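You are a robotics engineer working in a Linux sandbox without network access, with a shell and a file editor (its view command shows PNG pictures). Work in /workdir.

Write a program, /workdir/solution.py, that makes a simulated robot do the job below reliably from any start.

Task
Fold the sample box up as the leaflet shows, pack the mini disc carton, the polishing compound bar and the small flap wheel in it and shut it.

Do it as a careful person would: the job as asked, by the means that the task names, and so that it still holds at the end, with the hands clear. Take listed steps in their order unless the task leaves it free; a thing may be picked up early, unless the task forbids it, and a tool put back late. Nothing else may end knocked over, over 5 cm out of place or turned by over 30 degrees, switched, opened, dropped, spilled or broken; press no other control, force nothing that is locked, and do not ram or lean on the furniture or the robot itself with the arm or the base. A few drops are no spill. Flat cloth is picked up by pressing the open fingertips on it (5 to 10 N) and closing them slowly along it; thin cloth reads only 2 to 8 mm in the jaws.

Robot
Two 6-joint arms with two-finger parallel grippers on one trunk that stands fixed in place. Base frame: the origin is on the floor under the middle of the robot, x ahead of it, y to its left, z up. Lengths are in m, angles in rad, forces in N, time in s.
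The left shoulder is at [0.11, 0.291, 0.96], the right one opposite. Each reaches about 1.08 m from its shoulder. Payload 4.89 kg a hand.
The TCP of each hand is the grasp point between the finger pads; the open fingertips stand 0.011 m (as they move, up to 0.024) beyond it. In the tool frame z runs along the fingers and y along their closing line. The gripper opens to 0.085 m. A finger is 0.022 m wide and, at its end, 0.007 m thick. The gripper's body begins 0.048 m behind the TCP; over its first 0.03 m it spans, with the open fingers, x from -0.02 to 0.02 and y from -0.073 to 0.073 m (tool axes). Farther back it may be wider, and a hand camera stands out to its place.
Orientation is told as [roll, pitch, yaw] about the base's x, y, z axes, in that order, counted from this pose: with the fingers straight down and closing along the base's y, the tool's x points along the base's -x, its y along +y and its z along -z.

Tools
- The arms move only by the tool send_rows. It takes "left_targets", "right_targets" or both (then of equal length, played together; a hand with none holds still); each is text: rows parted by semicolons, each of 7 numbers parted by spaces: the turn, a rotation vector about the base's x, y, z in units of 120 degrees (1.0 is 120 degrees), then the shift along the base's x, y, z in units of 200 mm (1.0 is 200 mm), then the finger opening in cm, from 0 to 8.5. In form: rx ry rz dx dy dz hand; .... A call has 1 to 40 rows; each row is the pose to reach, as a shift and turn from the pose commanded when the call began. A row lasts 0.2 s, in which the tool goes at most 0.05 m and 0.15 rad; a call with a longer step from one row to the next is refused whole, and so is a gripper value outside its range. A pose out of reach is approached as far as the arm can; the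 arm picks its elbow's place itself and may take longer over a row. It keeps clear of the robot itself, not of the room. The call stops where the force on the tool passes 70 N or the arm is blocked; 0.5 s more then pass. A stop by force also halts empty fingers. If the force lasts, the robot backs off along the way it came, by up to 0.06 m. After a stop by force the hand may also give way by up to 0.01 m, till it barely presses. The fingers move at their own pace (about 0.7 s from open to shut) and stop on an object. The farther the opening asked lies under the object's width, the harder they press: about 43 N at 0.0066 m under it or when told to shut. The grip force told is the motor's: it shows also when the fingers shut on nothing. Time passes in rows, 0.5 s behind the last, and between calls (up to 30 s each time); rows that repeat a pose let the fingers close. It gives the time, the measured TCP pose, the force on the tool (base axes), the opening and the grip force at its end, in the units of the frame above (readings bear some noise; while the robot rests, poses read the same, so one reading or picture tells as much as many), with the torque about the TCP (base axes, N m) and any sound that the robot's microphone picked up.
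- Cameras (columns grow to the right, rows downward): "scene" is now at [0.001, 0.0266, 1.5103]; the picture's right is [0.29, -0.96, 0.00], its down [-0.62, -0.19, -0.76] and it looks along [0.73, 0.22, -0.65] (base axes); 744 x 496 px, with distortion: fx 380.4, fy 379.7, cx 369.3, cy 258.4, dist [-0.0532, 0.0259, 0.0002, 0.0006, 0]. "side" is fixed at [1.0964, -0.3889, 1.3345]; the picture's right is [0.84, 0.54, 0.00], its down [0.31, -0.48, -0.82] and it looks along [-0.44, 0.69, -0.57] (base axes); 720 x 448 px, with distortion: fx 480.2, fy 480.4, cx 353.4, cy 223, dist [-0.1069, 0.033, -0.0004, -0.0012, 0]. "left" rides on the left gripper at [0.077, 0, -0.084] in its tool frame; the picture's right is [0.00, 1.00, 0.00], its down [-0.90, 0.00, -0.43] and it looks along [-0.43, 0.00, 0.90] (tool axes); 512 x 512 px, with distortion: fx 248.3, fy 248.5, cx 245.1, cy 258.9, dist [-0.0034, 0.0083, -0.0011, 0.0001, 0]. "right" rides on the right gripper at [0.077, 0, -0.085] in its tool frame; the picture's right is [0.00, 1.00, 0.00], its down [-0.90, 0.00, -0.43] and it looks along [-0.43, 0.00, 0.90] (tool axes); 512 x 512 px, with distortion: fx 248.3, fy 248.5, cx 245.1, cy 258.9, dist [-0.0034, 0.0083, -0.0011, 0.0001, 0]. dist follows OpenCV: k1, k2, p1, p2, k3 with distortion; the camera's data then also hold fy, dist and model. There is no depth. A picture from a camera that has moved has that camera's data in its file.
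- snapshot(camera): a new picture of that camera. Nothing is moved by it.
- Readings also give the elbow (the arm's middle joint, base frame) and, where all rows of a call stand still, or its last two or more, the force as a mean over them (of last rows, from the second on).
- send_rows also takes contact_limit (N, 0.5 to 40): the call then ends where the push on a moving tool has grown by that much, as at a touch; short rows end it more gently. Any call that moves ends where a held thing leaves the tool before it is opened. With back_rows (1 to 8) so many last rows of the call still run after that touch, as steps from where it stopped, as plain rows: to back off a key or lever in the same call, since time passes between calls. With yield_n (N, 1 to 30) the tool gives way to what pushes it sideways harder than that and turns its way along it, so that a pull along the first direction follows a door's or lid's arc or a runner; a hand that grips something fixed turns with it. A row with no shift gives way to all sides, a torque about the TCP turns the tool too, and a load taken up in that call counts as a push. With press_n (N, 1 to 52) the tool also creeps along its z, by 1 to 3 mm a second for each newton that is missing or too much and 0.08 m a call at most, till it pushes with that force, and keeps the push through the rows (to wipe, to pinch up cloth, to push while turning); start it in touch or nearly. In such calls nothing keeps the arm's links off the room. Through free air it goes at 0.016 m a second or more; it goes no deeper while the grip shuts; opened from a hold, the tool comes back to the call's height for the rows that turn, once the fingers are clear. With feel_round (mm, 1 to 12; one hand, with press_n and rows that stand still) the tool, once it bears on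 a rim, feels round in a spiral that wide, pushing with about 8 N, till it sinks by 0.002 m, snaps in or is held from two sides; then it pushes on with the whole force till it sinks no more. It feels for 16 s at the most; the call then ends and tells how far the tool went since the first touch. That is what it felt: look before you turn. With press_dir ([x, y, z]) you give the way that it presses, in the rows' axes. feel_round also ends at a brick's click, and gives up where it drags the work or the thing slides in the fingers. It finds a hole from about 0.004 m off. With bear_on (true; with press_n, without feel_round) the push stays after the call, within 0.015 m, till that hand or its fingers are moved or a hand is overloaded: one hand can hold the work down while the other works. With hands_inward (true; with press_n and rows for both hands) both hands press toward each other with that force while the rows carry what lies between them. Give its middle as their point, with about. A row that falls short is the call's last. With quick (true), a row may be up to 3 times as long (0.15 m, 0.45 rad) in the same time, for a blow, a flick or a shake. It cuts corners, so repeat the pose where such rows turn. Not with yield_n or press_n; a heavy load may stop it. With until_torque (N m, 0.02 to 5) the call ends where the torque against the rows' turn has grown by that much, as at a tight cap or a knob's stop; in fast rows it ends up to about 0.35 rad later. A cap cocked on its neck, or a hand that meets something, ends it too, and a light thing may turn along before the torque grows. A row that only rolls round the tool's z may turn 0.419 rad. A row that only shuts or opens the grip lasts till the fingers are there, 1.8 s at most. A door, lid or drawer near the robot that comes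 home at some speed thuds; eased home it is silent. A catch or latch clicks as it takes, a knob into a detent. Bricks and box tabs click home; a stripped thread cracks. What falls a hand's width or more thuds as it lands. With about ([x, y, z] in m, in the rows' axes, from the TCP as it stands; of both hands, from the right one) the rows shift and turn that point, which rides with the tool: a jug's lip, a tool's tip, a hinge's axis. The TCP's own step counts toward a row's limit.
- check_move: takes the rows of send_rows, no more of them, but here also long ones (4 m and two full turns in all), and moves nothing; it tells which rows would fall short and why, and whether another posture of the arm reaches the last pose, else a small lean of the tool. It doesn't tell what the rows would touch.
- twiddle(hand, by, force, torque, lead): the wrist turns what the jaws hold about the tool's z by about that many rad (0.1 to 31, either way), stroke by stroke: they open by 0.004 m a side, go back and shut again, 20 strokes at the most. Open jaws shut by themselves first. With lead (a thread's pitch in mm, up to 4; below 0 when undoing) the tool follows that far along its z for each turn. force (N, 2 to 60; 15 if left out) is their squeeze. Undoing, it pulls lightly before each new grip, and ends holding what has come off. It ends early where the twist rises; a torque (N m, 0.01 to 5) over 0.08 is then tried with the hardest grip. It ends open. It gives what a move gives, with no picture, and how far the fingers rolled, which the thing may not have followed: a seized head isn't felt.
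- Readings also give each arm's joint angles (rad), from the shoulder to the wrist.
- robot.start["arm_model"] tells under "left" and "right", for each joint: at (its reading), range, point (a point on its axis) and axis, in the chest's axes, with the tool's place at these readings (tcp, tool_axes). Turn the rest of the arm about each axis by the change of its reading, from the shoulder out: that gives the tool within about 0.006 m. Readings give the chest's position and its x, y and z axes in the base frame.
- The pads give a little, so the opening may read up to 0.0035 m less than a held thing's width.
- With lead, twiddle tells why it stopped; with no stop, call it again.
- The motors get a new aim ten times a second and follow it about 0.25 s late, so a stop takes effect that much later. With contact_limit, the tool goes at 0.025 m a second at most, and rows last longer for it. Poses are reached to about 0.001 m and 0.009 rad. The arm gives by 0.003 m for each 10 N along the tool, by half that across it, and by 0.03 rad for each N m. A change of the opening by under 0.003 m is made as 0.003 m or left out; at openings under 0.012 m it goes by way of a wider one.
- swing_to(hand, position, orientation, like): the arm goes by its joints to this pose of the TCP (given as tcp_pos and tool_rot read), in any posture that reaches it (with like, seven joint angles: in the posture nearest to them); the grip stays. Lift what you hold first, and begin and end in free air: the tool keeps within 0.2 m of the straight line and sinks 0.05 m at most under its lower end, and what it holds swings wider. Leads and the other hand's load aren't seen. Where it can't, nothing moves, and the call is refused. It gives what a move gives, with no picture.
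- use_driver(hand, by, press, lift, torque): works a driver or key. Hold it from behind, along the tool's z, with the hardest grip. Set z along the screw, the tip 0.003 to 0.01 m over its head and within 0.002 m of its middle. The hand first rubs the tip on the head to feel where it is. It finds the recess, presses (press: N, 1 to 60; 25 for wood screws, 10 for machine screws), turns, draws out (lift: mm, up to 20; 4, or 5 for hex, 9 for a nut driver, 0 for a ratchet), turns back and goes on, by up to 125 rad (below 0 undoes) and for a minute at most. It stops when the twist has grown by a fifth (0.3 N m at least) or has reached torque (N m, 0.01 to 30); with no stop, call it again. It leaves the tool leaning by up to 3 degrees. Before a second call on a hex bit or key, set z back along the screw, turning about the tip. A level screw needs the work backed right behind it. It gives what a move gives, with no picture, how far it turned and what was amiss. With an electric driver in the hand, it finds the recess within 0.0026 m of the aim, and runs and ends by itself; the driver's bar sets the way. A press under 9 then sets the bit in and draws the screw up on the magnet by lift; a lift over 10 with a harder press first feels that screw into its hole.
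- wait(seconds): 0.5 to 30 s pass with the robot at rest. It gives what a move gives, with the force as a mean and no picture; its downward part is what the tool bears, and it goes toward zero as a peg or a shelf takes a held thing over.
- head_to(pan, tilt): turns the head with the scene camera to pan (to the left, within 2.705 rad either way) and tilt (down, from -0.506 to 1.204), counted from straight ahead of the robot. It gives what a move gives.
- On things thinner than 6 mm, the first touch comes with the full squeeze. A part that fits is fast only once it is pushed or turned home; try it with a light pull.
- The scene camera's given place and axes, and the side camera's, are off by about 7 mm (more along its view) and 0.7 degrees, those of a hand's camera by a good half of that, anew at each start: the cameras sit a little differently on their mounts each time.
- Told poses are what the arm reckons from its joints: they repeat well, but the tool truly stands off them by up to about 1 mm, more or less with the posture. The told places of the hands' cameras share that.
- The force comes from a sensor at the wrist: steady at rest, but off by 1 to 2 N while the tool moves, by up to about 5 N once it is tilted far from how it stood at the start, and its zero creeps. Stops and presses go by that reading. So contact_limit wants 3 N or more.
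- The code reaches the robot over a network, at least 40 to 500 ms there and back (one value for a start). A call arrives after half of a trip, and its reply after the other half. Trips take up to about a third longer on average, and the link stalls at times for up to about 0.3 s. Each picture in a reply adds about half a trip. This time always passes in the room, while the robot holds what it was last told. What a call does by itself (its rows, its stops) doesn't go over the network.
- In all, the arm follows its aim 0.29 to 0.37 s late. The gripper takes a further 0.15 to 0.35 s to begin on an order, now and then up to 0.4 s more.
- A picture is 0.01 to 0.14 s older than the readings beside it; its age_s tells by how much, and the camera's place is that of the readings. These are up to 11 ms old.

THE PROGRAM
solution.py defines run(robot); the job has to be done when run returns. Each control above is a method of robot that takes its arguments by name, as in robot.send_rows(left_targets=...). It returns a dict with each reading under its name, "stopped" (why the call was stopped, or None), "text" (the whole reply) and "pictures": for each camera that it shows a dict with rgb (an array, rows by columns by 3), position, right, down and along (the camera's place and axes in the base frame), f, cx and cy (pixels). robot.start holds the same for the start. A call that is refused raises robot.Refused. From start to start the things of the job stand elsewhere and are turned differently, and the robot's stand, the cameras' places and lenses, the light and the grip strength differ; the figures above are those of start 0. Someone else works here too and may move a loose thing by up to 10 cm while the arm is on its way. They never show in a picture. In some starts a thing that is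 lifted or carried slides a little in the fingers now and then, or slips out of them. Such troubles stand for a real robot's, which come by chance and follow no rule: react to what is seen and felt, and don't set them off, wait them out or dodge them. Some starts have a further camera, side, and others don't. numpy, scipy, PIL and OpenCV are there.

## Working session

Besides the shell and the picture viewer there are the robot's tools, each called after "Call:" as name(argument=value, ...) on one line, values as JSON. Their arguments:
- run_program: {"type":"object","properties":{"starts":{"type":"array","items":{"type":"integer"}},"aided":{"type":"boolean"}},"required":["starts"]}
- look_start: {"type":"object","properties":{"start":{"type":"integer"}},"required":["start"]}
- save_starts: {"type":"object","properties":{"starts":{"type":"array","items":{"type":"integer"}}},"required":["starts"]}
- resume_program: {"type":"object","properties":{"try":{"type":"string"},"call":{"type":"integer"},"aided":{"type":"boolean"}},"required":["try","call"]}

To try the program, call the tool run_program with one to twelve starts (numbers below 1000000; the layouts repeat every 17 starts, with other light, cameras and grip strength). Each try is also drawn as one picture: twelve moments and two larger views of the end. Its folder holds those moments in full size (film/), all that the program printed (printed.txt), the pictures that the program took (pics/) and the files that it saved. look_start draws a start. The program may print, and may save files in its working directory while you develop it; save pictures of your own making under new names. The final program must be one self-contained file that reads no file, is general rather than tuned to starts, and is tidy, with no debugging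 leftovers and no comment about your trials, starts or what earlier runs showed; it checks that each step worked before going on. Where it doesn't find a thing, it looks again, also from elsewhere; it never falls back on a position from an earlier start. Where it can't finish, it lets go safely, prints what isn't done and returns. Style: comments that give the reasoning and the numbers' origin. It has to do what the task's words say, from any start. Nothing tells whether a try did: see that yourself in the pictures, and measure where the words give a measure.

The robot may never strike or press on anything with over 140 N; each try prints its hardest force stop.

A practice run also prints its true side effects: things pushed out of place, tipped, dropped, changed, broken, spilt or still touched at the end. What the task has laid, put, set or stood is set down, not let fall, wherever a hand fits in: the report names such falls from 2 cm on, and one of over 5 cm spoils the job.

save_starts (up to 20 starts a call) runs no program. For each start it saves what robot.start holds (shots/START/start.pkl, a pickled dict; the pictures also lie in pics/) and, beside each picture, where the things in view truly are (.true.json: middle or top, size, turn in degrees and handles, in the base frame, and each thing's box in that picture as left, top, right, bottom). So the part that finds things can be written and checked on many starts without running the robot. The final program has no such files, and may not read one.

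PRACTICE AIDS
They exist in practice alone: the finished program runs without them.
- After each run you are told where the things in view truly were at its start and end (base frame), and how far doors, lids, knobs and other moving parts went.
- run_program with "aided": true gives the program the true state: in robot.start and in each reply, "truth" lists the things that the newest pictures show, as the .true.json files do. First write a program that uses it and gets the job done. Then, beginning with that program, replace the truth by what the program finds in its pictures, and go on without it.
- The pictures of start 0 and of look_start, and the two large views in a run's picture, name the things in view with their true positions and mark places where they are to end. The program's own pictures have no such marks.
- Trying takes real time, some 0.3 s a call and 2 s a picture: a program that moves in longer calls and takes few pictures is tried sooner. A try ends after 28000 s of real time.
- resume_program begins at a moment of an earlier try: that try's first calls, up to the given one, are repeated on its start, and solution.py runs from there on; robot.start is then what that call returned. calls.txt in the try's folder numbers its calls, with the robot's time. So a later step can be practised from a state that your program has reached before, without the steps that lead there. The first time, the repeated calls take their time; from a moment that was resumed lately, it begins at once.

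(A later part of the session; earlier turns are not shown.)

```bash
cd /workdir && cat src/c_items.py src/d_arms.py
```

```text
# ---------------------------------------------------------------- the samples

Sample = namedtuple('Sample', 'name length width slot')
Found = namedtuple('Found', 'centre yaw score')
SAMPLE_HEIGHT = 0.02
# Sizes in mm.  The slots leave the jaws room beside each sample, and keep all of them
# clear of the wings and the flap that come down along the walls.
BAR = Sample('polishing compound bar', 85, 36, (0, 46))
CARTON = Sample('mini disc carton', 55, 55, (33, -20))
WHEEL = Sample('small flap wheel', 50, 50, (-33, -20))
SAMPLES = (CARTON, BAR, WHEEL)


def period(sample):
    """The turn after which the sample looks the same again."""
    return 1 if sample is WHEEL else 90 if sample is CARTON else 180


def footprint(sample, centre, yaw):
    """The sample's outline on its stand, in world points; its length lies along yaw."""
    if sample is WHEEL:
        around = np.arange(0, 360, 20)
        outline = np.c_[cos(around), sin(around), 0 * around]
    else:
        outline = vec((1, 1, 0), (-1, 1, 0), (-1, -1, 0), (1, -1, 0))
    return centre + outline * vec(sample.length, sample.width, 0) / 2000 @ turn(UP, yaw).T


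def sample_colours(view, sample):
    """Pixels of the sample's telling colour, and pixels of its second colour."""
    def ramp(image, low, high):
        return np.clip((image - low) / (high - low), 0, 1)

    yellow = ramp(view.warm, 0.62, 0.85) * (view.red > 0.3) * (view.red < 0.75)
    if sample is CARTON:
        return yellow, 0 * yellow
    if sample is WHEEL:
        return ramp(-view.warm, 0.12, 0.3) * (view.blue > 0.15), yellow
    # The bar is a deeper green than the table and bears white print.
    usual = cv2.medianBlur((view.light * 40).astype(np.uint8), 71) / 40
    white = ramp(view.light - usual, 0.04, 0.15) * (abs(view.warm) < 0.22)
    return ramp(-view.red, 0.04, 0.14) * (view.blue < 0.12), white


def find_sample(view, sample, middle, half):
    """The best match of the sample's silhouette within half (m) of middle, on that level."""
    key, second = sample_colours(view, sample)
    coarse = view.from_above(key, middle + UP * SAMPLE_HEIGHT / 2, half, 0.004)
    # Blobs of the sample's size stand out against their surroundings.
    blobs = cv2.GaussianBlur(coarse, (0, 0), 5) - 1.5 * cv2.GaussianBlur(coarse, (0, 0), 16)
    best, cell, size, slide = Found(middle, 0.0, 0.0), 0.0015, 60, 0.03
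    for _ in range(3):
        _, height, _, spot = cv2.minMaxLoc(blobs)
        if height < 0.02:
            break
        cv2.circle(blobs, spot, 14, 0, -1)
        guess = middle + vec(*(vec(*spot) * 0.004 - half), 0)
        own, other = (view.from_above(image, guess, slide + size * cell, cell)
                      for image in (key, second))
        near = cv2.dilate((own > 0.5).astype(np.uint8), np.ones((21, 21), np.uint8))
        seen = cv2.morphologyEx(np.maximum(own, other * near), cv2.MORPH_CLOSE, np.ones((7, 7)))
        for yaw in np.arange(0, period(sample), 3):
            foot = footprint(sample, guess, yaw)
            top = view.eye + (foot + UP * SAMPLE_HEIGHT - view.eye) / (
                1 - SAMPLE_HEIGHT / (view.eye[2] - guess[2]))
            cells = (np.vstack([foot, top]) - guess)[:, :2] / cell + size
            shape = np.zeros((2 * size + 1,) * 2, np.uint8)
            cv2.fillConvexPoly(shape, cv2.convexHull(np.round(cells * 8).astype(np.int32)), 1, shift=3)
            pattern = 2.0 * shape.astype(np.float32) - cv2.dilate(shape, np.ones((13, 13), np.uint8))
            scores = cv2.matchTemplate(seen, pattern, cv2.TM_CCORR) / shape.sum()
            _, score, _, spot = cv2.minMaxLoc(cv2.GaussianBlur(scores, (0, 0), 1))
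            if score > best.score:
                best = Found(guess + vec(*(vec(*spot) * cell - slide), 0), float(yaw), score)
    return best


# ---------------------------------------------------------------- the arms

Pose = namedtuple('Pose', 'place axes grip')    # TCP (m), tool axes as columns, opening (m)
DOWN = np.diag([-1.0, 1.0, -1.0])               # the tool's axes at zero roll, pitch and yaw
SHOULDER = {LEFT: vec(0.06, 0.42, 0.96), RIGHT: vec(0.06, -0.42, 0.96)}   # from the arm model
TIP_CORNERS = vec(*((x, y, 0) for x in (-11, 11) for y in (-6.5, 6.5)))   # shut fingers, mm
BULGE = 12.5      # half the thickness of the shut fingers just above their tips, mm


def attitude(camera, lean_x=0, lean_y=0):
    """Tool axes with the camera toward that heading and the wrist leaning along X and Y."""
    wrist = unit(vec(np.tan(np.radians(lean_x)), np.tan(np.radians(lean_y)), 1))
    axis = np.cross(UP, wrist)
    lean = turn(axis / max(np.linalg.norm(axis), 1e-9), np.degrees(np.arccos(wrist[2])))
    return lean @ turn(UP, camera - 180) @ DOWN


def finger_length(grip):
    """How far the tips stand beyond the TCP: the fingers swing on links of 57.5 mm."""
    return np.sqrt(0.0575 ** 2 - (grip / 2 - 0.0055) ** 2) - 0.033


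def spare_reach(hand, pose):
    """How much farther (m) the arm could stretch at this pose, and its last joint's angle.

    The link lengths are those of the arm model: upper arm and forearm together 0.8172,
    the wrist 0.1333 to the side and 0.0997 down, and 0.242 from there to the TCP.
    """
    along = pose.axes[:, 2]
    wrist = pose.place - 0.242 * along - SHOULDER[hand]
    aside = np.arcsin(min(1.0, 0.1333 / np.hypot(wrist[0], wrist[1])))
    swing = heading(wrist) + np.degrees(aside) * (1 if hand == LEFT else -1)
    link = unit(np.cross(along, vec(-sin(swing), cos(swing), 0)))
    forearm_end = wrist - 0.0997 * link
    stretch = np.hypot(forearm_end @ vec(cos(swing), sin(swing), 0), forearm_end[2])
    roll = np.arctan2(-pose.axes[:, 0] @ np.cross(along, link), -pose.axes[:, 0] @ link)
    return 0.8172 - stretch, roll


def reachable(hand, *poses):
    """With 12 mm of stretch and some of the last joint's 3.05 rad to spare."""
    return all(spare > 0.012 and abs(roll) < 2.75
               for spare, roll in (spare_reach(hand, pose) for pose in poses))


def shifted(pose, by):
    return pose._replace(place=pose.place + by)


def drawn_in(hand, pose):
    """For poses that need not be exact: moved toward the shoulder until they are in reach."""
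    while spare_reach(hand, pose)[0] < 0.015:
        pose = shifted(pose, 0.01 * unit(SHOULDER[hand] - pose.place))
    return pose


class Arms:
    """Absolute poses on top of send_rows, whose rows count from the last commanded pose."""

    def __init__(self, robot):
        self.robot, self.state, self.heard = robot, robot.start, ''
        self.aim = {hand: Pose(None, None, min(0.085, self.opening(hand))) for hand in (LEFT, RIGHT)}
        self.settle(LEFT, RIGHT)

    def settle(self, *hands):
        """Count on from the measured pose.  Done under load, this keeps the load."""
        for hand in hands:
            axes = Rotation.from_euler('xyz', self.state[hand + '_tool_rot']).as_matrix() @ DOWN
            self.aim[hand] = Pose(vec(*self.state[hand + '_tcp_pos']), axes, self.aim[hand].grip)

    def opening(self, hand):
        return self.state[hand + '_grip_width']

    def force(self, hand):
        return vec(*self.state[hand + '_contact_force'])

    def tip(self, hand):
        pose = self.aim[hand]
        return pose.place + pose.axes[:, 2] * finger_length(pose.grip)

    def take(self, reply):
        self.state = reply
        self.heard += ''.join(line for line in reply['text'].split('\n') if line.startswith('heard'))

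    def wait(self, seconds):
        self.take(self.robot.wait(seconds=seconds))

    def between(self, start, poses, step):
        """Rows through the poses, at most step (m) and 0.13 rad apart."""
        rows = []
        for end in poses:
            way = end.place - start.place
            swing = Rotation.from_matrix(end.axes @ start.axes.T).as_rotvec()
            count = int(max(np.linalg.norm(way) / step, np.linalg.norm(swing) / 0.13)) + 1
            rows += [Pose(start.place + way * k / count,
                          Rotation.from_rotvec(swing * k / count).as_matrix() @ start.axes, end.grip)
                     for k in range(1, count + 1)]
            start = end
        return rows

    def row_text(self, hand, pose):
        start = self.aim[hand]
        swing = Rotation.from_matrix(pose.axes @ start.axes.T).as_rotvec() / np.radians(120)
        return ' '.join('%.5f' % v for v in (*swing, *(pose.place - start.place) / 0.2, pose.grip * 100))

    def move(self, paths, step=0.04, **options):
        """Take each hand through its poses; False if the move was stopped or fell short."""
        rows = {hand: self.between(self.aim[hand], poses, step) for hand, poses in paths.items()}
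        count = max(len(own) for own in rows.values())
        rows = {hand: own + own[-1:] * (count - len(own)) for hand, own in rows.items()}
        for first in range(0, count, 40):
            self.take(self.robot.send_rows(
                **{hand + '_targets': '; '.join(self.row_text(hand, pose) for pose in own[first:first + 40])
                   for hand, own in rows.items()}, **options))
            for hand, own in rows.items():
                self.aim[hand] = own[first:first + 40][-1]
            if self.state['stopped'] or any('out of reach' in key for key in self.state):
                self.settle(LEFT, RIGHT)
                return False
        return True

    def go(self, hand, *poses, step=0.04, **options):
        return self.move({hand: poses}, step, **options)

    def press(self, hands, force, direction, **options):
        """Creep along direction for two seconds until the hands push with that force."""
        self.move({hand: [self.aim[hand]] * 10 for hand in hands}, press_n=force,
                  press_dir=[float(v) for v in direction], **options)
        self.settle(*hands)

    def feel(self, hand, pose, expected, force=5):
        """Go down to pose until something bears the tool; False if nothing does.

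        The force reading is noisy in motion, so a stop above the expected TCP height
        counts only if the force is still there at rest.
        """
        for _ in range(4):
            before = self.force(hand)[2]
            if self.go(hand, pose, step=0.002, contact_limit=force):
                return False
            if self.aim[hand].place[2] < expected or self.force(hand)[2] - before > force / 2:
                break
        return True
```

```bash
cd /workdir && cat src/e_job.py
```

```text
# ---------------------------------------------------------------- the job

BENCH = 0.74      # a usual bench height; only the first guess, until pictures and touch tell
CLEAR = 140       # fingertips travel this high (mm), above every standing wall
INSET = 0.088     # the base's middle this far from the table's edge lets the near panels overhang

# A flat panel's fold: who does it, where along the hinge (lift, then overfold), with what
# attitudes, and how far.  A crease springs back to 0.6 of the angle it was held at, so
# a panel that is to stand at 90 degrees has to be held at 150; the angles asked are a
# little larger because the arm gives.  least is the angle that the next steps need.
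Fold = namedtuple('Fold', 'name hand width spots attitudes push over aim least')
NEAR_SIDE = Fold('near side', RIGHT, 51.5, (10, 10), ((270, -15, 0), (270, -15, 0)), 12, 167, 93, 86)
FAR_SIDE = Fold('far side', LEFT, 51.5, (5, 25), ((90, 0, 0), (90, 5, 12)), 16, 162, 92, 86)
FAR_WING = Fold('far wing', LEFT, 42, (235, 235), ((90, 0, 0), (90, 5, 12)), 16, 167, 98, 91)
NEAR_WING = Fold('near wing', LEFT, 42, (258, 252), ((90, -10, 0), (90, -16, 24)), 12, 167, 97, 91)
# The flap is left leaning out, so that it will press on the inner wall and hold the lid.
FLAP = Fold('flap', LEFT, 42.5, (0, 0), ((180, 0, 0), (180, 0, 10)), 16, 122, 69, 58)

# Where the other hand pins the card: it leans away from the fold and from the working hand.
Hold = namedtuple('Hold', 'hand point attitude force')
BEHIND_FRONT = Hold(LEFT, (0, 42, CARD), (180, 0, 26), 35)
ON_WALL_TOP = Hold(RIGHT, (0, -91, 54), (270, -15, -32), 25)

Grasp = namedtuple('Grasp', 'hand pose lean')


class Job:
    def __init__(self, robot):
        self.robot, self.arms = robot, Arms(robot)
        self.mounts = {LEFT: np.zeros(6), RIGHT: np.zeros(6)}
        self.tints, self.seen = {}, {}
        self.box = self.table = self.held = None

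    # ---- poses in the box frame

    def tip(self, point, axes, grip=0.0):
        """The pose that puts the middle of the fingertips at this point."""
        axes = self.box.axes @ axes
        return Pose(self.box.world(point) - axes[:, 2] * finger_length(grip), axes, grip)

    def corner(self, point, axes, side=0):
        """The shut tip's lowest corner at the point's height, its end toward side * Y at its Y."""
        corners = TIP_CORNERS @ axes.T
        return self.tip(vec(*point) - vec(0, side * (side * corners[:, 1]).max(), corners[:, 2].min()), axes)

    def ball(self, point, axes):
        """The shut tip taken as a ball, for pushes whose direction keeps changing."""
        return self.tip(point + axes[:, 2] * BULGE, axes)

    def where(self, hand):
        return self.box.local(self.arms.tip(hand))

    # ---- moves

    def rise(self, hand, height=CLEAR):
        """Go straight up.  In free air the measured pose is again the commanded one."""
        if self.held and self.held.hand == hand:
            self.held = None
        gap = height - self.where(hand)[2]
        if gap > 20:
            self.arms.go(hand, shifted(self.arms.aim[hand], UP * gap / 1000))
            self.arms.settle(hand)

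    def route(self, hand, pose):
        """Over the top to the pose, ending at rest so that a picture can follow."""
        self.rise(hand)
        low = CLEAR - self.box.local(pose.place + pose.axes[:, 2] * finger_length(pose.grip))[2]
        return [shifted(pose, UP * max(low, 0) / 1000), pose, pose]

    def travel(self, hand, pose):
        return self.arms.go(hand, *self.route(hand, pose))

    def stand_by(self, *hands):
        spots = {LEFT: self.tip((-20, 270, 200), attitude(135, 0, 10)),
                 RIGHT: self.tip((-110, -250, 200), attitude(210, -15, -10))}
        self.arms.move({hand: self.route(hand, drawn_in(hand, spots[hand])) for hand in hands})

    def park(self, *hands):
        """Out of the other arm's way, in front of the hand's own shoulder."""
        square = turn(UP, self.table.yaw)
        spots = {hand: Pose(SHOULDER[hand] + square @ vec(0.42, 0.04 if hand == LEFT else 0, 0.03),
                            square @ DOWN, 0.0) for hand in hands}
        self.arms.move({hand: self.route(hand, spots[hand]) for hand in hands})

    def touch(self, hand, pose, doubt=0.004):
        """Set the tip down where pose has it touch; returns how much higher (m) it stopped."""
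        self.travel(hand, shifted(pose, UP * (doubt + 0.006)))
        self.arms.feel(hand, shifted(pose, -UP * (doubt + 0.003)), pose.place[2] - doubt + 0.0055)
        return self.arms.aim[hand].place[2] - pose.place[2]

    def hold(self, hold):
        if self.held is hold:
            return
        self.touch(hold.hand, self.corner(hold.point, attitude(*hold.attitude)))
        self.arms.press([hold.hand], hold.force, -UP, bear_on=True)
        self.held = hold

    # ---- looking

    def picture(self, camera):
        picture = self.robot.snapshot(camera=camera)['pictures'][camera]
        view = View(camera, picture, *self.tints.get(camera, ()))
        self.tints[camera] = (view.tint,)
        view.remount(self.mounts.get(camera, np.zeros(6)))
        return view

    def look(self, hand):
        """Bring the box's place up to date from this hand's camera."""
        view = self.picture(hand)
        box, agree = fit_box([view], self.box)
        if agree > 0.6:
            self.box = box
        return view

    def measure(self, hand, name):
        return self.box.angle[name]

    def find_blank(self):
        """Find the table and the blank with the head, turning it if they are not in view."""
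        pan, tilt = self.robot.start['head pan, tilt']
        for look_aside in (0, 0, -0.5, 0.5):
            view = self.picture('scene')
            table = find_table(view, BENCH)
            if table:
                guess = Box(turn(UP, table.yaw) @ vec(table.edge + 0.25, 0, BENCH), 0)
                box, score = search_box(view, guess, 0.7, np.arange(0, 360, 6))
                if score > 0.65:
                    self.box, self.table = fit_box([view], box)[0], table
                    return
            self.arms.move({hand: [Pose(SHOULDER[hand] * vec(1, 1.4, 1) + vec(0.4, 0, 0.1), DOWN, 0.0)]
                            for hand in (LEFT, RIGHT)})
            self.robot.head_to(pan=pan + look_aside, tilt=tilt)
        raise GiveUp('the flat box was not found')

    def overview(self):
        """Look at the whole box with the left hand's camera, wherever it has got to."""
        for height in (200, 300):
            square = turn(UP, self.table.yaw - self.box.yaw)
            above = self.tip(vec(0, 75, height) + square @ vec(30, 0, 0), square @ attitude(180))
            self.travel(LEFT, drawn_in(LEFT, above))
            view = self.picture(LEFT)
            box, score = search_box(view, self.box, 0.15, self.box.yaw + np.arange(-40, 41, 4))
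            box, agree = fit_box([view], box, {LEFT: self.mounts[LEFT]})
            if agree > 0.7:
                self.box = box
                return view
        raise GiveUp('the box was lost from view')

    def refine_table(self, view):
        """From above, the table's dark front face no longer blurs where its top ends."""
        axes = turn(UP, self.table.yaw)
        along = (self.box.centre @ axes)[1] + np.arange(-0.3, 0.4, 0.01)
        depth = self.table.edge + np.arange(-0.04, 0.07, 0.001)
        grid = np.stack([*np.meshgrid(depth, along), np.full((len(along), len(depth)), self.box.centre[2])], -1)
        pixels = view.project(grid @ axes.T)
        green = view.read(view.table, pixels) > 0.5
        first = green.argmax(1)
        outside = np.arange(len(depth)) < first[:, None] - 3
        good = ((first > 8) & (green.sum(1) > 10) & view.shows(pixels).all(1)
                & ((view.read(view.card, pixels) * outside).sum(1) < 2))
        if good.sum() > 12:
            points = np.c_[depth[first[good]], along[good]].astype(np.float32)
            dx, dy, x, y = cv2.fitLine(points, cv2.DIST_WELSCH, 0.003, 1e-4, 1e-4).ravel()
            skew = float(np.degrees(np.arctan(-dx / dy)))
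            if abs(skew) < 4:
                self.table = Table(self.table.yaw + skew, x * cos(skew) + y * sin(skew), self.table.left_end)

    def calibrate(self):
        """Fit the hand cameras' mounts on the flat blank.

        A mount's error turns with the hand while the blank stays, so views from three
        headings of each hand tell the two apart.
        """
        views = []
        for hand, spots in (
                (LEFT, (((30, 75, 200), (180, 0, 0)), ((0, 20, 220), (90, 0, 15)),
                        ((-20, 110, 220), (260, -10, 0)))),
                (RIGHT, (((-70, 20, 200), (180, -20, 0)), ((-60, 40, 200), (270, -20, -15)),
                         ((-60, -20, 200), (110, -22, 0))))):
            self.stand_by(RIGHT if hand == LEFT else LEFT)
            for point, angles in spots:
                self.travel(hand, drawn_in(hand, self.tip(point, attitude(*angles))))
                views.append(self.picture(hand))
        mounts = dict(self.mounts)
        box, agree = fit_box(views, self.box, mounts, (14, 14, 10, 7, 4, 3, 3))
        if agree > 0.75:
            self.box, self.mounts = box, mounts
        self.stand_by(RIGHT)
        return agree > 0.75

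    # ---- bringing the blank to the table's edge

    def work_place(self):
        """The spot along the edge that suits both arms, with the flap still on the table."""
        axes = turn(UP, self.table.yaw)
        depth = self.table.edge + INSET

        def beside(hand, distance):
            shoulder = SHOULDER[hand] @ axes
            aside = np.sqrt(max(distance ** 2 - (depth - shoulder[0]) ** 2, 0.15 ** 2))
            return shoulder[1] + (aside if hand == RIGHT else -aside)

        # The right arm reaches across the box up to 0.97 m; the left one is cramped within 0.53 m.
        along = min(beside(RIGHT, 0.97), beside(LEFT, 0.53), 0.13, self.table.left_end - 0.385)
        return axes @ vec(depth, along, self.box.centre[2])

    def drag(self, centre, yaw):
        """Slide the blank with a fingertip on each end; with one, if the right cannot reach."""
        square = turn(UP, self.table.yaw - self.box.yaw)
        start = self.box
        grips = {LEFT: self.corner((0, 230, CARD), square @ attitude(150, 0, 10))}
        for lean in range(-15, -36, -5):
            pose = self.corner((-40, -60, CARD), square @ attitude(190, lean, -10))
            if reachable(RIGHT, pose, shifted(pose, UP * CLEAR / 1000)):
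                grips[RIGHT] = pose
                break
        else:
            grips, yaw = {LEFT: self.corner((0, 40, CARD), square @ attitude(150, 0, 10))}, start.yaw
        for hand, pose in grips.items():
            higher = self.touch(hand, pose, 3 * start.level_spread + 0.003)
            if hand == LEFT and start.level_spread > 0.001:
                start.centre[2] += higher
                start.level_spread = 0.0003
                if RIGHT in grips:
                    grips[RIGHT] = shifted(grips[RIGHT], UP * higher)
        # The fingertips grip the card better than the table does, so it follows them.
        self.arms.press(list(grips), 15, -UP)
        spots = {hand: self.where(hand) for hand in grips}
        count = int(max(np.linalg.norm((centre - start.centre)[:2]) / 0.012, abs(yaw - start.yaw) / 1.7)) + 1
        paths, self.box = {hand: [] for hand in grips}, start.copy()
        for k in range(1, count + 1):
            self.box.centre[:2] = (start.centre + (centre - start.centre) * k / count)[:2]
            self.box.yaw = start.yaw + (yaw - start.yaw) * k / count
            for hand in grips:
                paths[hand].append(shifted(self.arms.aim[hand], self.box.world(spots[hand]) - self.arms.tip(hand)))
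        self.arms.move(paths, press_n=15, press_dir=[0, 0, -1])
        self.arms.settle(*grips)
        self.stand_by(*grips)

    def place_blank(self):
        self.stand_by(RIGHT)
        for _ in range(7):
            self.refine_table(self.overview())
            miss = (self.work_place() - self.box.centre) @ turn(UP, self.table.yaw)
            skew = wrap(self.table.yaw - self.box.yaw)
            if abs(miss[0]) < 0.008 and -0.01 < miss[1] < 0.03 and abs(skew) < 2.5:
                if self.box.level_spread < 0.001 and self.calibrate():
                    return
            # The card lags the fingers by a tenth or more; the edge is approached warily.
            extra = np.clip(miss * 0.12, -0.012, 0.02)
            self.drag(self.box.centre + turn(UP, self.table.yaw) @ (miss + extra), self.box.yaw + skew * 1.12)
        raise GiveUp('the blank could not be laid along the table\'s edge')

    # ---- sides, wings and flap

    def fold_axes(self, fold, phase):
        """The point on the hinge at which the finger works, the way out, and the attitude."""
        panel = PANELS[fold.name]
        along = vec(abs(panel.outward[1]), abs(panel.outward[0]), 0)
        return panel.hinge + along * fold.spots[phase], panel.outward, attitude(*fold.attitudes[phase])

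    def lift_edge(self, hand, hinge, outward, width, axes, push, overhangs):
        """Push on a flat panel's edge and carry it up by friction, to 50 degrees."""
        def at(r, z):
            return self.tip(vec(hinge[0], hinge[1], z) + outward * (r + 6.5), axes)

        self.arms.go(hand, at(width + 6, 12))
        if overhangs:
            self.arms.go(hand, at(width + 6, -overhangs), step=0.005)
        else:
            ground = self.corner((0, 0, 0), axes).place[2]
            self.arms.feel(hand, at(width + 6, -2), ground + 0.0012, force=4)
        low = self.where(hand)[2]
        self.arms.press([hand], push, -self.box.axes @ outward)
        edge = (self.where(hand) - hinge) @ outward - 6.5
        # The arc shrinks a little so that the push lasts; done quickly, the edge does not creep.
        self.arms.go(hand, *(at(edge - width + (width - a / 25) * cos(a), low + (width - 3 - a / 25) * sin(a))
                             for a in range(10, 51, 10)))
        top = width * sin(50) + 2
        self.arms.go(hand, at(width * cos(50) + 14, top), at(width + 12, top), step=0.025)
        self.arms.settle(hand)

    def overfold(self, hand, hinge, outward, width, axes, start, end):
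        """Push a raised panel over to the angle end, and hold it there while the crease sets."""
        def at(radius, a):
            point = (hinge + (outward * cos(a) + UP * sin(a)) * radius
                     + (outward * sin(a) - UP * cos(a)) * (BULGE + 1.9))
            point[2] = max(point[2], BULGE + 2 + 11 * abs(axes[2, 0]))
            return self.ball(point, axes)

        radius = width - 9
        self.arms.go(hand, at(width + 13, start))
        if self.arms.go(hand, *(at(radius, a) for a in [*np.arange(start + 15, end, 8), end]), step=0.012):
            self.arms.wait(8)
            self.arms.go(hand, *(at(radius, a) for a in np.arange(end, 0.5 * end - 5, -10)), step=0.015)
        self.rise(hand)

    def fold_up(self, fold, hold):
        hand, name, over = fold.hand, fold.name, fold.over
        hinge, outward, axes = self.fold_axes(fold, 0)
        for _ in range(4):
            self.hold(hold)
            self.travel(hand, self.tip(hinge + outward * (fold.width + 12) + UP * 130, axes))
            self.look(hand)
            if self.box.angle[name] < 30:
                overhangs = {NEAR_SIDE.name: 5, NEAR_WING.name: 2}.get(name, 0)
                self.lift_edge(hand, hinge, outward, fold.width, axes, fold.push, overhangs)
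            else:
                self.arms.go(hand, self.tip(hinge + outward * (fold.width + 12) + UP * 40, axes))
            self.overfold(hand, *self.fold_axes(fold, 1)[:2], fold.width, self.fold_axes(fold, 1)[2], 15, over)
            self.travel(hand, self.tip(hinge + outward * (fold.width - 10) + UP * 130, axes))
            self.box.expect(name, fold.aim, 4)
            angle = self.measure(hand, name)
            if angle >= fold.least:
                return
            if angle > 45:
                over = min(over + (fold.aim - angle) / 0.6, 174)
        raise GiveUp('the %s does not stand up' % name)

    def fold_sides(self):
        # Folded over, a side lays its ears on the blank and bends them outward.
        for fold, hold in ((NEAR_SIDE, Hold(LEFT, (52, 0, CARD), (70, 20, 22), 35)),
                           (FAR_SIDE, Hold(RIGHT, (-26, -5, CARD), (183, -24, -12), 35))):
            for end in ('front', 'back'):
                self.box.expect('%s %s ear' % (fold.name.split()[0], end), 0, 0.1)
            self.fold_up(fold, hold)
            self.stand_by(fold.hand)
            if fold is NEAR_SIDE:
                self.stand_by(LEFT)

    # ---- ears

    def fold_ear(self, name, hand, angles, hold):
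        side, end = PANELS[PANELS[name].parent], PANELS[name]
        hinge, outward, inward = side.hinge + end.hinge * vec(0, 1, 0), end.outward, -side.outward
        axes, over = attitude(*angles), 150

        def at(a, gap=BULGE + 1.9, height=35):
            return self.ball(hinge + (outward * cos(a) + inward * sin(a)) * 42
                             + (outward * sin(a) - inward * cos(a)) * gap + UP * height, axes)

        for _ in range(4):
            self.hold(hold)
            self.travel(hand, at(-35, 22, 140))
            self.look(hand)
            self.arms.go(hand, at(-35, 22))
            if self.arms.go(hand, *(at(a) for a in [*range(-30, over, 10), over]), step=0.012):
                self.arms.wait(8)
                self.arms.go(hand, *(at(a) for a in range(over, 65, -10)), step=0.015)
            self.travel(hand, at(60, height=140))
            self.box.expect(name, 88, 4)
            angle = self.measure(hand, name)
            if angle >= 80:
                return
            if angle > 45:
                over = int(min(over + (88 - angle) / 0.6, 162))
        raise GiveUp('the %s does not stay folded in' % name)

    def fold_ears(self):
        middle = Hold(RIGHT, (-24, -5, CARD), (180, -30, -3), 25)
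        self.fold_ear('far back ear', LEFT, (150, 0, 10), middle)
        self.fold_ear('far front ear', LEFT, (75, 2, 3), middle)
        self.stand_by(LEFT)
        self.fold_ear('near back ear', LEFT, (180, 0, 10), Hold(RIGHT, (-10, -55, CARD), (165, -18, -25), 25))
        self.stand_by(LEFT, RIGHT)
        self.fold_ear('near front ear', RIGHT, (185, -12, -12), Hold(LEFT, (0, 32, CARD), (180, 0, 26), 35))

    # ---- front wall and inner wall

    def slide(self, hand, poses, step, limit=40):
        """Go through the poses a few at a time, and stop where the card jams."""
        for first in range(0, len(poses), 2):
            if not self.arms.go(hand, *poses[first:first + 2], step=step):
                return False
            if np.linalg.norm(self.arms.force(hand)) > limit:
                return False
        return True

    def raise_front(self):
        """Stand the front wall up and crease the wall's top over the ears."""
        axes = attitude(180, -18, 0)

        def at(y, z):
            return self.corner((0, y, z), axes, 1)

        self.travel(RIGHT, at(-200, 130))
        self.look(RIGHT)
        # The outermost hinge is the softest, so the first lift turns about that one.
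        self.lift_edge(RIGHT, vec(0, -141, 0), vec(0, -1, 0), 53, axes, 14, 0)
        self.arms.go(RIGHT, at(-208, 40), at(-208, 1.5), at(-192, 1.5), step=0.015)
        self.arms.go(RIGHT, *(at(-BACK_Y - 103 * cos(a), 103 * sin(a) - 11)
                              for a in (8, 14, 20, 26, 32, 40, 48, 56, 64, 72, 80)), step=0.015)
        # Pushing down close to the hinge folds the top without driving the ears in.
        path = ((-88, 88), (-78, 79), (-72, 73), (-67, 68), (-64, 62), (-62, 56), (-61, 50),
                (-60, 44), (-58, 38))
        if self.slide(RIGHT, [at(y, z) for y, z in path], 0.004):
            self.arms.wait(6)
        self.arms.go(RIGHT, at(-58, 60), at(-62, 80), at(-90, 105), at(-130, 125), step=0.015)
        self.arms.settle(RIGHT)
        for name, angle in (('front wall', 52), ('wall top', 58), ('inner wall', 25)):
            self.box.expect(name, angle, 10)

    def tuck_front(self):
        """Roll the inner wall down and push it, low down, until its tabs drop into their slots."""
        axes = attitude(270, -18, 6)

        def at(y, z):
            return self.corner((0, y, z), axes, -1)

        self.travel(RIGHT, at(-150, 130))
        self.look(RIGHT)
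        self.arms.go(RIGHT, at(-140, 100), at(-125, 85), step=0.02)
        path = ((-110, 72), (-95, 63), (-82, 57), (-70, 48), (-60, 37), (-54, 27), (-54, 17),
                (-58, 9), (-63, 6), (-68, 7), (-73, 8), (-78, 9), (-83, 10), (-86, 10))
        self.slide(RIGHT, [at(y, z) for y, z in path], 0.004)
        self.arms.go(RIGHT, at(-60, 20), at(-50, 80), step=0.01)
        self.travel(RIGHT, at(-50, CLEAR))
        for name in ('front wall', 'wall top', 'inner wall'):
            self.box.expect(name, 90, 10 if name != 'front wall' else 1)

    def fold_front(self):
        self.hold(BEHIND_FRONT)
        self.raise_front()
        self.tuck_front()
        if self.measure(RIGHT, 'front wall') < 80:
            raise GiveUp('the front wall is not locked')
        self.touch(RIGHT, self.corner((0, -82, 54), attitude(270, -15, 0)))
        self.arms.press([RIGHT], 25, -UP)
        for name in ['front wall', 'wall top', 'inner wall'] + [n for n in HINGES if n.endswith(('side', 'ear'))]:
            self.box.expect(name, 90, 1)
        self.stand_by(RIGHT, LEFT)

    def fold_wings(self):
        self.fold_up(FAR_WING, Hold(RIGHT, (-12, 205, CARD), (180, -33, -18), 30))
        self.stand_by(LEFT)
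        hold = Hold(RIGHT, (-10, 178, CARD), (176, -33, -15), 35)
        self.fold_up(NEAR_WING, hold)
        self.fold_up(FLAP, hold)
        self.stand_by(LEFT, RIGHT)
```

```bash
cd /workdir && cat src/f_pack.py
```

```text
    # ---- packing

    def spot(self, hand, sample, middle, half):
        """Look for the sample around middle; it lies on the table or on the box's floor."""
        view = self.picture(hand)
        found = find_sample(view, sample, middle, half)
        if self.in_box(found.centre):
            found = find_sample(view, sample, vec(*found.centre[:2], self.box.centre[2] + CARD / 1000), 0.04)
        self.seen.pop(sample, None)
        if found.score > 0.45:
            self.seen[sample] = found
        return self.seen.get(sample)

    def in_box(self, point):
        return (abs(self.box.local(point)[:2]) < 88).all()

    def survey(self, wanted):
        """Look along the table, and into the box, until the wanted sample is seen."""
        self.park(LEFT)
        for y in (-470, -250, -650, -40):
            self.travel(RIGHT, drawn_in(RIGHT, self.tip((-20, y, 250), attitude(180, -25, 0))))
            view = self.picture(RIGHT)
            for sample in SAMPLES:
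                found = find_sample(view, sample, self.box.world((150, y, 0)), 0.36)
                if found.score > 0.45 and (sample is wanted or sample not in self.seen):
                    self.seen[sample] = found
            if wanted in self.seen:
                return self.seen[wanted]
        raise GiveUp('the %s was not found' % wanted.name)

    @staticmethod
    def jaws(centre, axes, grip, sample):
        """Jaws about the sample's middle, the lower fingertip's corner 5 mm over its stand."""
        width = sample.width / 1000
        drop = finger_length(width) * -axes[2, 2] + 0.011 * abs(axes[2, 0]) + (width / 2 + 0.012) * abs(axes[2, 1])
        # The pads' middle is 5 mm beyond the TCP.
        return Pose(centre + UP * (drop + 0.005) - axes[:, 2] * vec(0.008, 0.008, 0), axes, grip)

    def slot_pose(self, sample, lean, grip):
        return self.jaws(self.box.world((*sample.slot, CARD)), self.box.axes @ attitude(180, -lean), grip, sample)

    def choose_grasp(self, sample):
        """The easiest grasp from which the sample can be set flat into its slot, or None.

        The hand leans about its closing line by the same angle at both ends of the way.
        """
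        found, options = self.seen[sample], []
        walls = rim_points(PANELS['base'].outline * 0.85)[0]
        others = [footprint(other, *self.seen[other][:2]) for other in self.seen if other is not sample]
        rims = [self.box.world(walls)] + [(foot + np.roll(foot, 1, 0)) / 2 for foot in others] + others
        for hand, lean, tilt in itertools.product((RIGHT, LEFT), (15, 22, 5), (0, -5, 5, -10, 10)):
            drop = self.slot_pose(sample, lean, 0)
            if not reachable(hand, drop, shifted(drop, UP * 0.13)):
                continue
            for camera in found.yaw + np.arange(0, 360, 15 if sample is WHEEL else period(sample)):
                axes = turn(UP, camera - 180) @ turn((1, 0, 0), tilt) @ attitude(180, -lean)
                pose = self.jaws(found.centre, axes, min(0.085, sample.width / 1000 + 0.022), sample)
                if reachable(hand, pose, shifted(pose, UP * 0.13)):
                    fingers = found.centre + np.outer((-1, 1), axes[:, 1]) * (pose.grip / 2 + 0.006)
                    room = np.linalg.norm((np.vstack(rims)[:, None] - fingers)[..., :2], axis=2).min()
                    cost = (4 * abs(tilt) + abs(lean - 15) + 25 * (hand == LEFT)
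                            + 8 * abs(spare_reach(hand, pose)[1]) + 1e4 * max(0, 0.02 - room))
                    options.append((cost, Grasp(hand, pose, lean)))
        return min(options, key=lambda option: option[0])[1] if options else None

    def rake(self, sample):
        """Slide a sample that lies too far out toward the box, with a fingertip on its top."""
        centre = self.seen[sample].centre
        way = unit(self.box.world((60, -220, 0)) - centre) * 0.09
        for lean, hand in itertools.product((30, 40), (RIGHT, LEFT)):
            toward = heading(SHOULDER[hand] - centre) - self.box.yaw
            pose = self.corner(self.box.local(centre + UP * SAMPLE_HEIGHT),
                               turn(UP, toward - 180) @ attitude(180, -lean))
            if reachable(hand, pose, shifted(pose, way), shifted(pose, UP * 0.12)):
                self.park(OTHER[hand])
                self.touch(hand, pose)
                self.arms.go(hand, shifted(self.arms.aim[hand], way), step=0.012, press_n=6, press_dir=[0, 0, -1])
                self.rise(hand)
                self.spot(hand, sample, centre + way, 0.12)
                return
        raise GiveUp('the %s lies out of reach' % sample.name)

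    def holds(self, hand, sample):
        """The pads give by up to 3.5 mm; empty jaws go on to the opening asked."""
        return -0.005 < self.arms.opening(hand) - sample.width / 1000 < 0.004

    def pick(self, sample):
        """Come down on the sample in two stages, looking at each; the grasp, if it holds."""
        grasp, height = self.choose_grasp(sample), 0.12
        for _ in range(5):
            if not grasp:
                self.rake(sample)
                return None
            hand, before = grasp.hand, self.seen[sample]
            if height > 0.1:
                self.park(OTHER[hand])
                self.travel(hand, shifted(grasp.pose, UP * height))
            else:
                self.arms.go(hand, *[shifted(grasp.pose, UP * height)] * 3)
            now = self.spot(hand, sample, before.centre, 0.14)
            if not now:
                return None
            shift, swing = now.centre - before.centre, wrap(now.yaw - before.yaw, period(sample))
            if np.linalg.norm(shift) > 0.025 or abs(swing) > 12:
                grasp, height = self.choose_grasp(sample), 0.12
                continue
            grasp = grasp._replace(pose=self.jaws(now.centre, turn(UP, swing) @ grasp.pose.axes, grasp.pose.grip, sample))
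            if height < 0.1:
                break
            height = 0.04
        else:
            return None
        self.arms.go(hand, shifted(grasp.pose, UP * 0.025))
        if not self.arms.feel(hand, grasp.pose, 0, force=6):
            self.arms.go(hand, grasp.pose._replace(grip=sample.width / 1000 - 0.008))
            if self.holds(hand, sample):
                return grasp
            self.arms.go(hand, grasp.pose)
        self.rise(hand)
        return None

    def put(self, sample, grasp):
        """Carry the sample low over the table, lift it over the wall and set it down."""
        hand, start = grasp.hand, self.arms.aim[grasp.hand]
        drop = self.slot_pose(sample, grasp.lean, start.grip)
        path = [shifted(drop, UP * 0.066), shifted(drop, UP * 0.012)]
        if self.in_box(start.place):
            path.insert(0, shifted(start, UP * 0.066))
        else:
            before_box = shifted(drop, self.box.axes @ vec(0.03, -0.17 - sample.slot[1] / 1000, 0))
            path[:0] = [shifted(start, UP * 0.035), shifted(before_box, UP * 0.035), shifted(before_box, UP * 0.066)]
        for pose in path:
            self.arms.go(hand, pose, step=0.025)
            if not self.holds(hand, sample):
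                break
        else:
            self.arms.feel(hand, shifted(drop, -UP * 0.006), drop.place[2] + 0.002)
        self.arms.go(hand, self.arms.aim[hand]._replace(grip=sample.width / 1000 + 0.008))
        self.rise(hand)
        self.spot(hand, sample, self.box.world((*sample.slot, 0)), 0.1)

    def packed(self, sample):
        """In its slot, and clear of where the wings and the flap come down."""
        found = self.seen[sample]
        corners = self.box.local(footprint(sample, found.centre, found.yaw))
        return (np.linalg.norm(self.box.local(found.centre)[:2] - sample.slot) < 12
                and (abs(corners[:, :2] - (0, 6)) < (76, 70)).all())

    def pack(self):
        for sample in SAMPLES:
            for _ in range(7):
                if sample not in self.seen:
                    self.survey(sample)
                if self.packed(sample):
                    break
                grasp = self.pick(sample)
                if grasp:
                    self.put(sample, grasp)
            else:
                raise GiveUp('the %s could not be packed' % sample.name)
        self.stand_by(LEFT, RIGHT)

    # ---- the lid

    def posed(self, name, along, back, lid, flap=FLAP.aim):
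        """The point that far from the panel's hinge, and its axes, with the lid's hinges so."""
        box, panel = self.box.copy(), PANELS[name]
        box.angle.update({'back wall': back, 'lid': lid, 'flap': flap})
        rot, shift = box.frames()[name]
        return rot @ (panel.hinge + panel.outward * along) + shift, rot

    def on_outside(self, axes, *where):
        point, rot = self.posed(*where)
        return self.tip(point - rot[:, 2] * (CARD / 2 + (TIP_CORNERS @ axes.T @ rot[:, 2]).max()), axes)

    def raise_lid(self):
        """Lift the lid by its flap until the back wall's crease sets and leaves a gap below."""
        def pinch(back, lid, grip=0.0):
            point, rot = self.posed('flap', 38, back, lid)
            return Pose(self.box.world(point), self.box.axes @ rot @ turn((1, 0, 0), -90) @ DOWN, grip)

        def drawn_back(pose):
            return shifted(pose, -pose.axes[:, 2] * 0.05)

        self.hold(ON_WALL_TOP)
        self.travel(LEFT, drawn_back(pinch(0, 0, 0.04)))
        self.arms.go(LEFT, pinch(0, 0, 0.04), step=0.02)
        self.arms.go(LEFT, pinch(0, 0))
        self.arms.go(LEFT, *(pinch(b, min(2 * b, 8)) for b in range(5, 61, 5)), step=0.03)
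        self.arms.wait(3)
        self.arms.go(LEFT, *(pinch(b, (b - 20) / 5) for b in range(55, 19, -5)), step=0.03)
        self.arms.go(LEFT, pinch(20, 0, 0.03))
        self.arms.go(LEFT, drawn_back(pinch(20, 0, 0.03)))
        self.box.expect('back wall', 20, 4)
        self.box.expect('lid', -1, 3)

    def tuck_lid(self):
        """The left finger brings the lid over; the right one steers the flap inside the front wall."""
        behind, before = attitude(90, 0, 35), attitude(270, -15, -20)

        def lid(along, back, angle):
            return self.on_outside(behind, 'lid', along, back, angle)

        def flap(along, angle, bend):
            return self.on_outside(before, 'flap', along, 90, angle, bend)

        self.hold(ON_WALL_TOP)
        self.travel(LEFT, self.tip((0, 360, 150), behind))
        self.arms.go(LEFT, self.tip((0, 350, 12), behind), self.tip((0, 285, 9), behind), step=0.03)
        self.arms.go(LEFT, *(lid(145, b, min(b / 3, 16)) for b in range(10, 91, 10)),
                     *(lid(156 - 0.7 * a, 90, a) for a in (30, 45, 55, 60)), step=0.02)
        # Close to the hinge the finger pushes more down than forward, so the box stays put.
        self.arms.go(LEFT, lid(80, 90, 59), lid(50, 90, 60), step=0.01)
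        pinned, self.held = self.arms.aim[RIGHT], None
        self.arms.go(RIGHT, *(shifted(pinned, self.box.axes @ by / 1000) for by in vec((0, -3, 16), (0, -25, 20))),
                     step=0.01)
        self.arms.settle(RIGHT)
        self.arms.go(RIGHT, self.corner((0, -115, 110), before, 1), step=0.02)
        self.arms.go(LEFT, lid(50, 90, 71), step=0.003)
        self.arms.go(RIGHT, flap(28, 68, 56), step=0.02)
        for along, angle, bend in ((30, 68, 85), (29, 69, 95), (29, 70, 102), (25, 76, 103), (22.5, 80, 101)):
            self.arms.move({RIGHT: [flap(along, angle - 1, bend)], LEFT: [lid(50, 90, angle + 3)]}, step=0.003)
        self.arms.go(RIGHT, shifted(self.arms.aim[RIGHT], self.box.axes @ vec(0, -0.012, 0.004)), step=0.004)
        self.arms.go(RIGHT, self.tip((0, -100, 110), before))
        self.arms.go(LEFT, lid(50, 90, 93), step=0.002)
        self.arms.go(RIGHT, self.tip((0, -62, 100), before), lid_front := self.on_outside(before, 'lid', 148, 90, 87))
        self.arms.go(RIGHT, self.on_outside(before, 'lid', 148, 90, 91.5), step=0.002)
        self.arms.go(LEFT, self.tip((0, 130, 100), behind))
        self.arms.wait(8)
        self.arms.go(RIGHT, lid_front, step=0.002)
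        for name, angle in (('back wall', 88), ('lid', 93), ('flap', 85)):
            self.box.expect(name, angle, 2)
        self.stand_by(LEFT, RIGHT)

    def shut(self):
        self.raise_lid()
        self.tuck_lid()

    def let_go(self):
        """Set down whatever a hand holds and take both hands away."""
        for hand in (LEFT, RIGHT):
            pose = self.arms.aim[hand]
            if self.box and self.arms.opening(hand) > pose.grip + 0.003 > 0.02:
                self.arms.feel(hand, shifted(pose, -UP * 0.15), 0)
                self.arms.go(hand, self.arms.aim[hand]._replace(grip=pose.grip + 0.016))
        if self.box:
            self.park(LEFT, RIGHT)


STEPS = (('finding the flat box', Job.find_blank),
         ('laying it along the table\'s edge', Job.place_blank),
         ('folding up the sides', Job.fold_sides),
         ('folding in the ears', Job.fold_ears),
         ('locking the front wall', Job.fold_front),
         ('folding the wings and the flap', Job.fold_wings),
         ('packing the samples', Job.pack),
         ('shutting the lid', Job.shut))


def run(robot):
    job = Job(robot)
    for number, (_, step) in enumerate(STEPS):
        try:
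            step(job)
        except (GiveUp, robot.Refused) as reason:
            print('Stopped: %s.\nNot done: %s.' % (reason, ', '.join(what for what, _ in STEPS[number:])))
            break
    else:
        print('The box is folded, packed and shut.')
    job.let_go()
```

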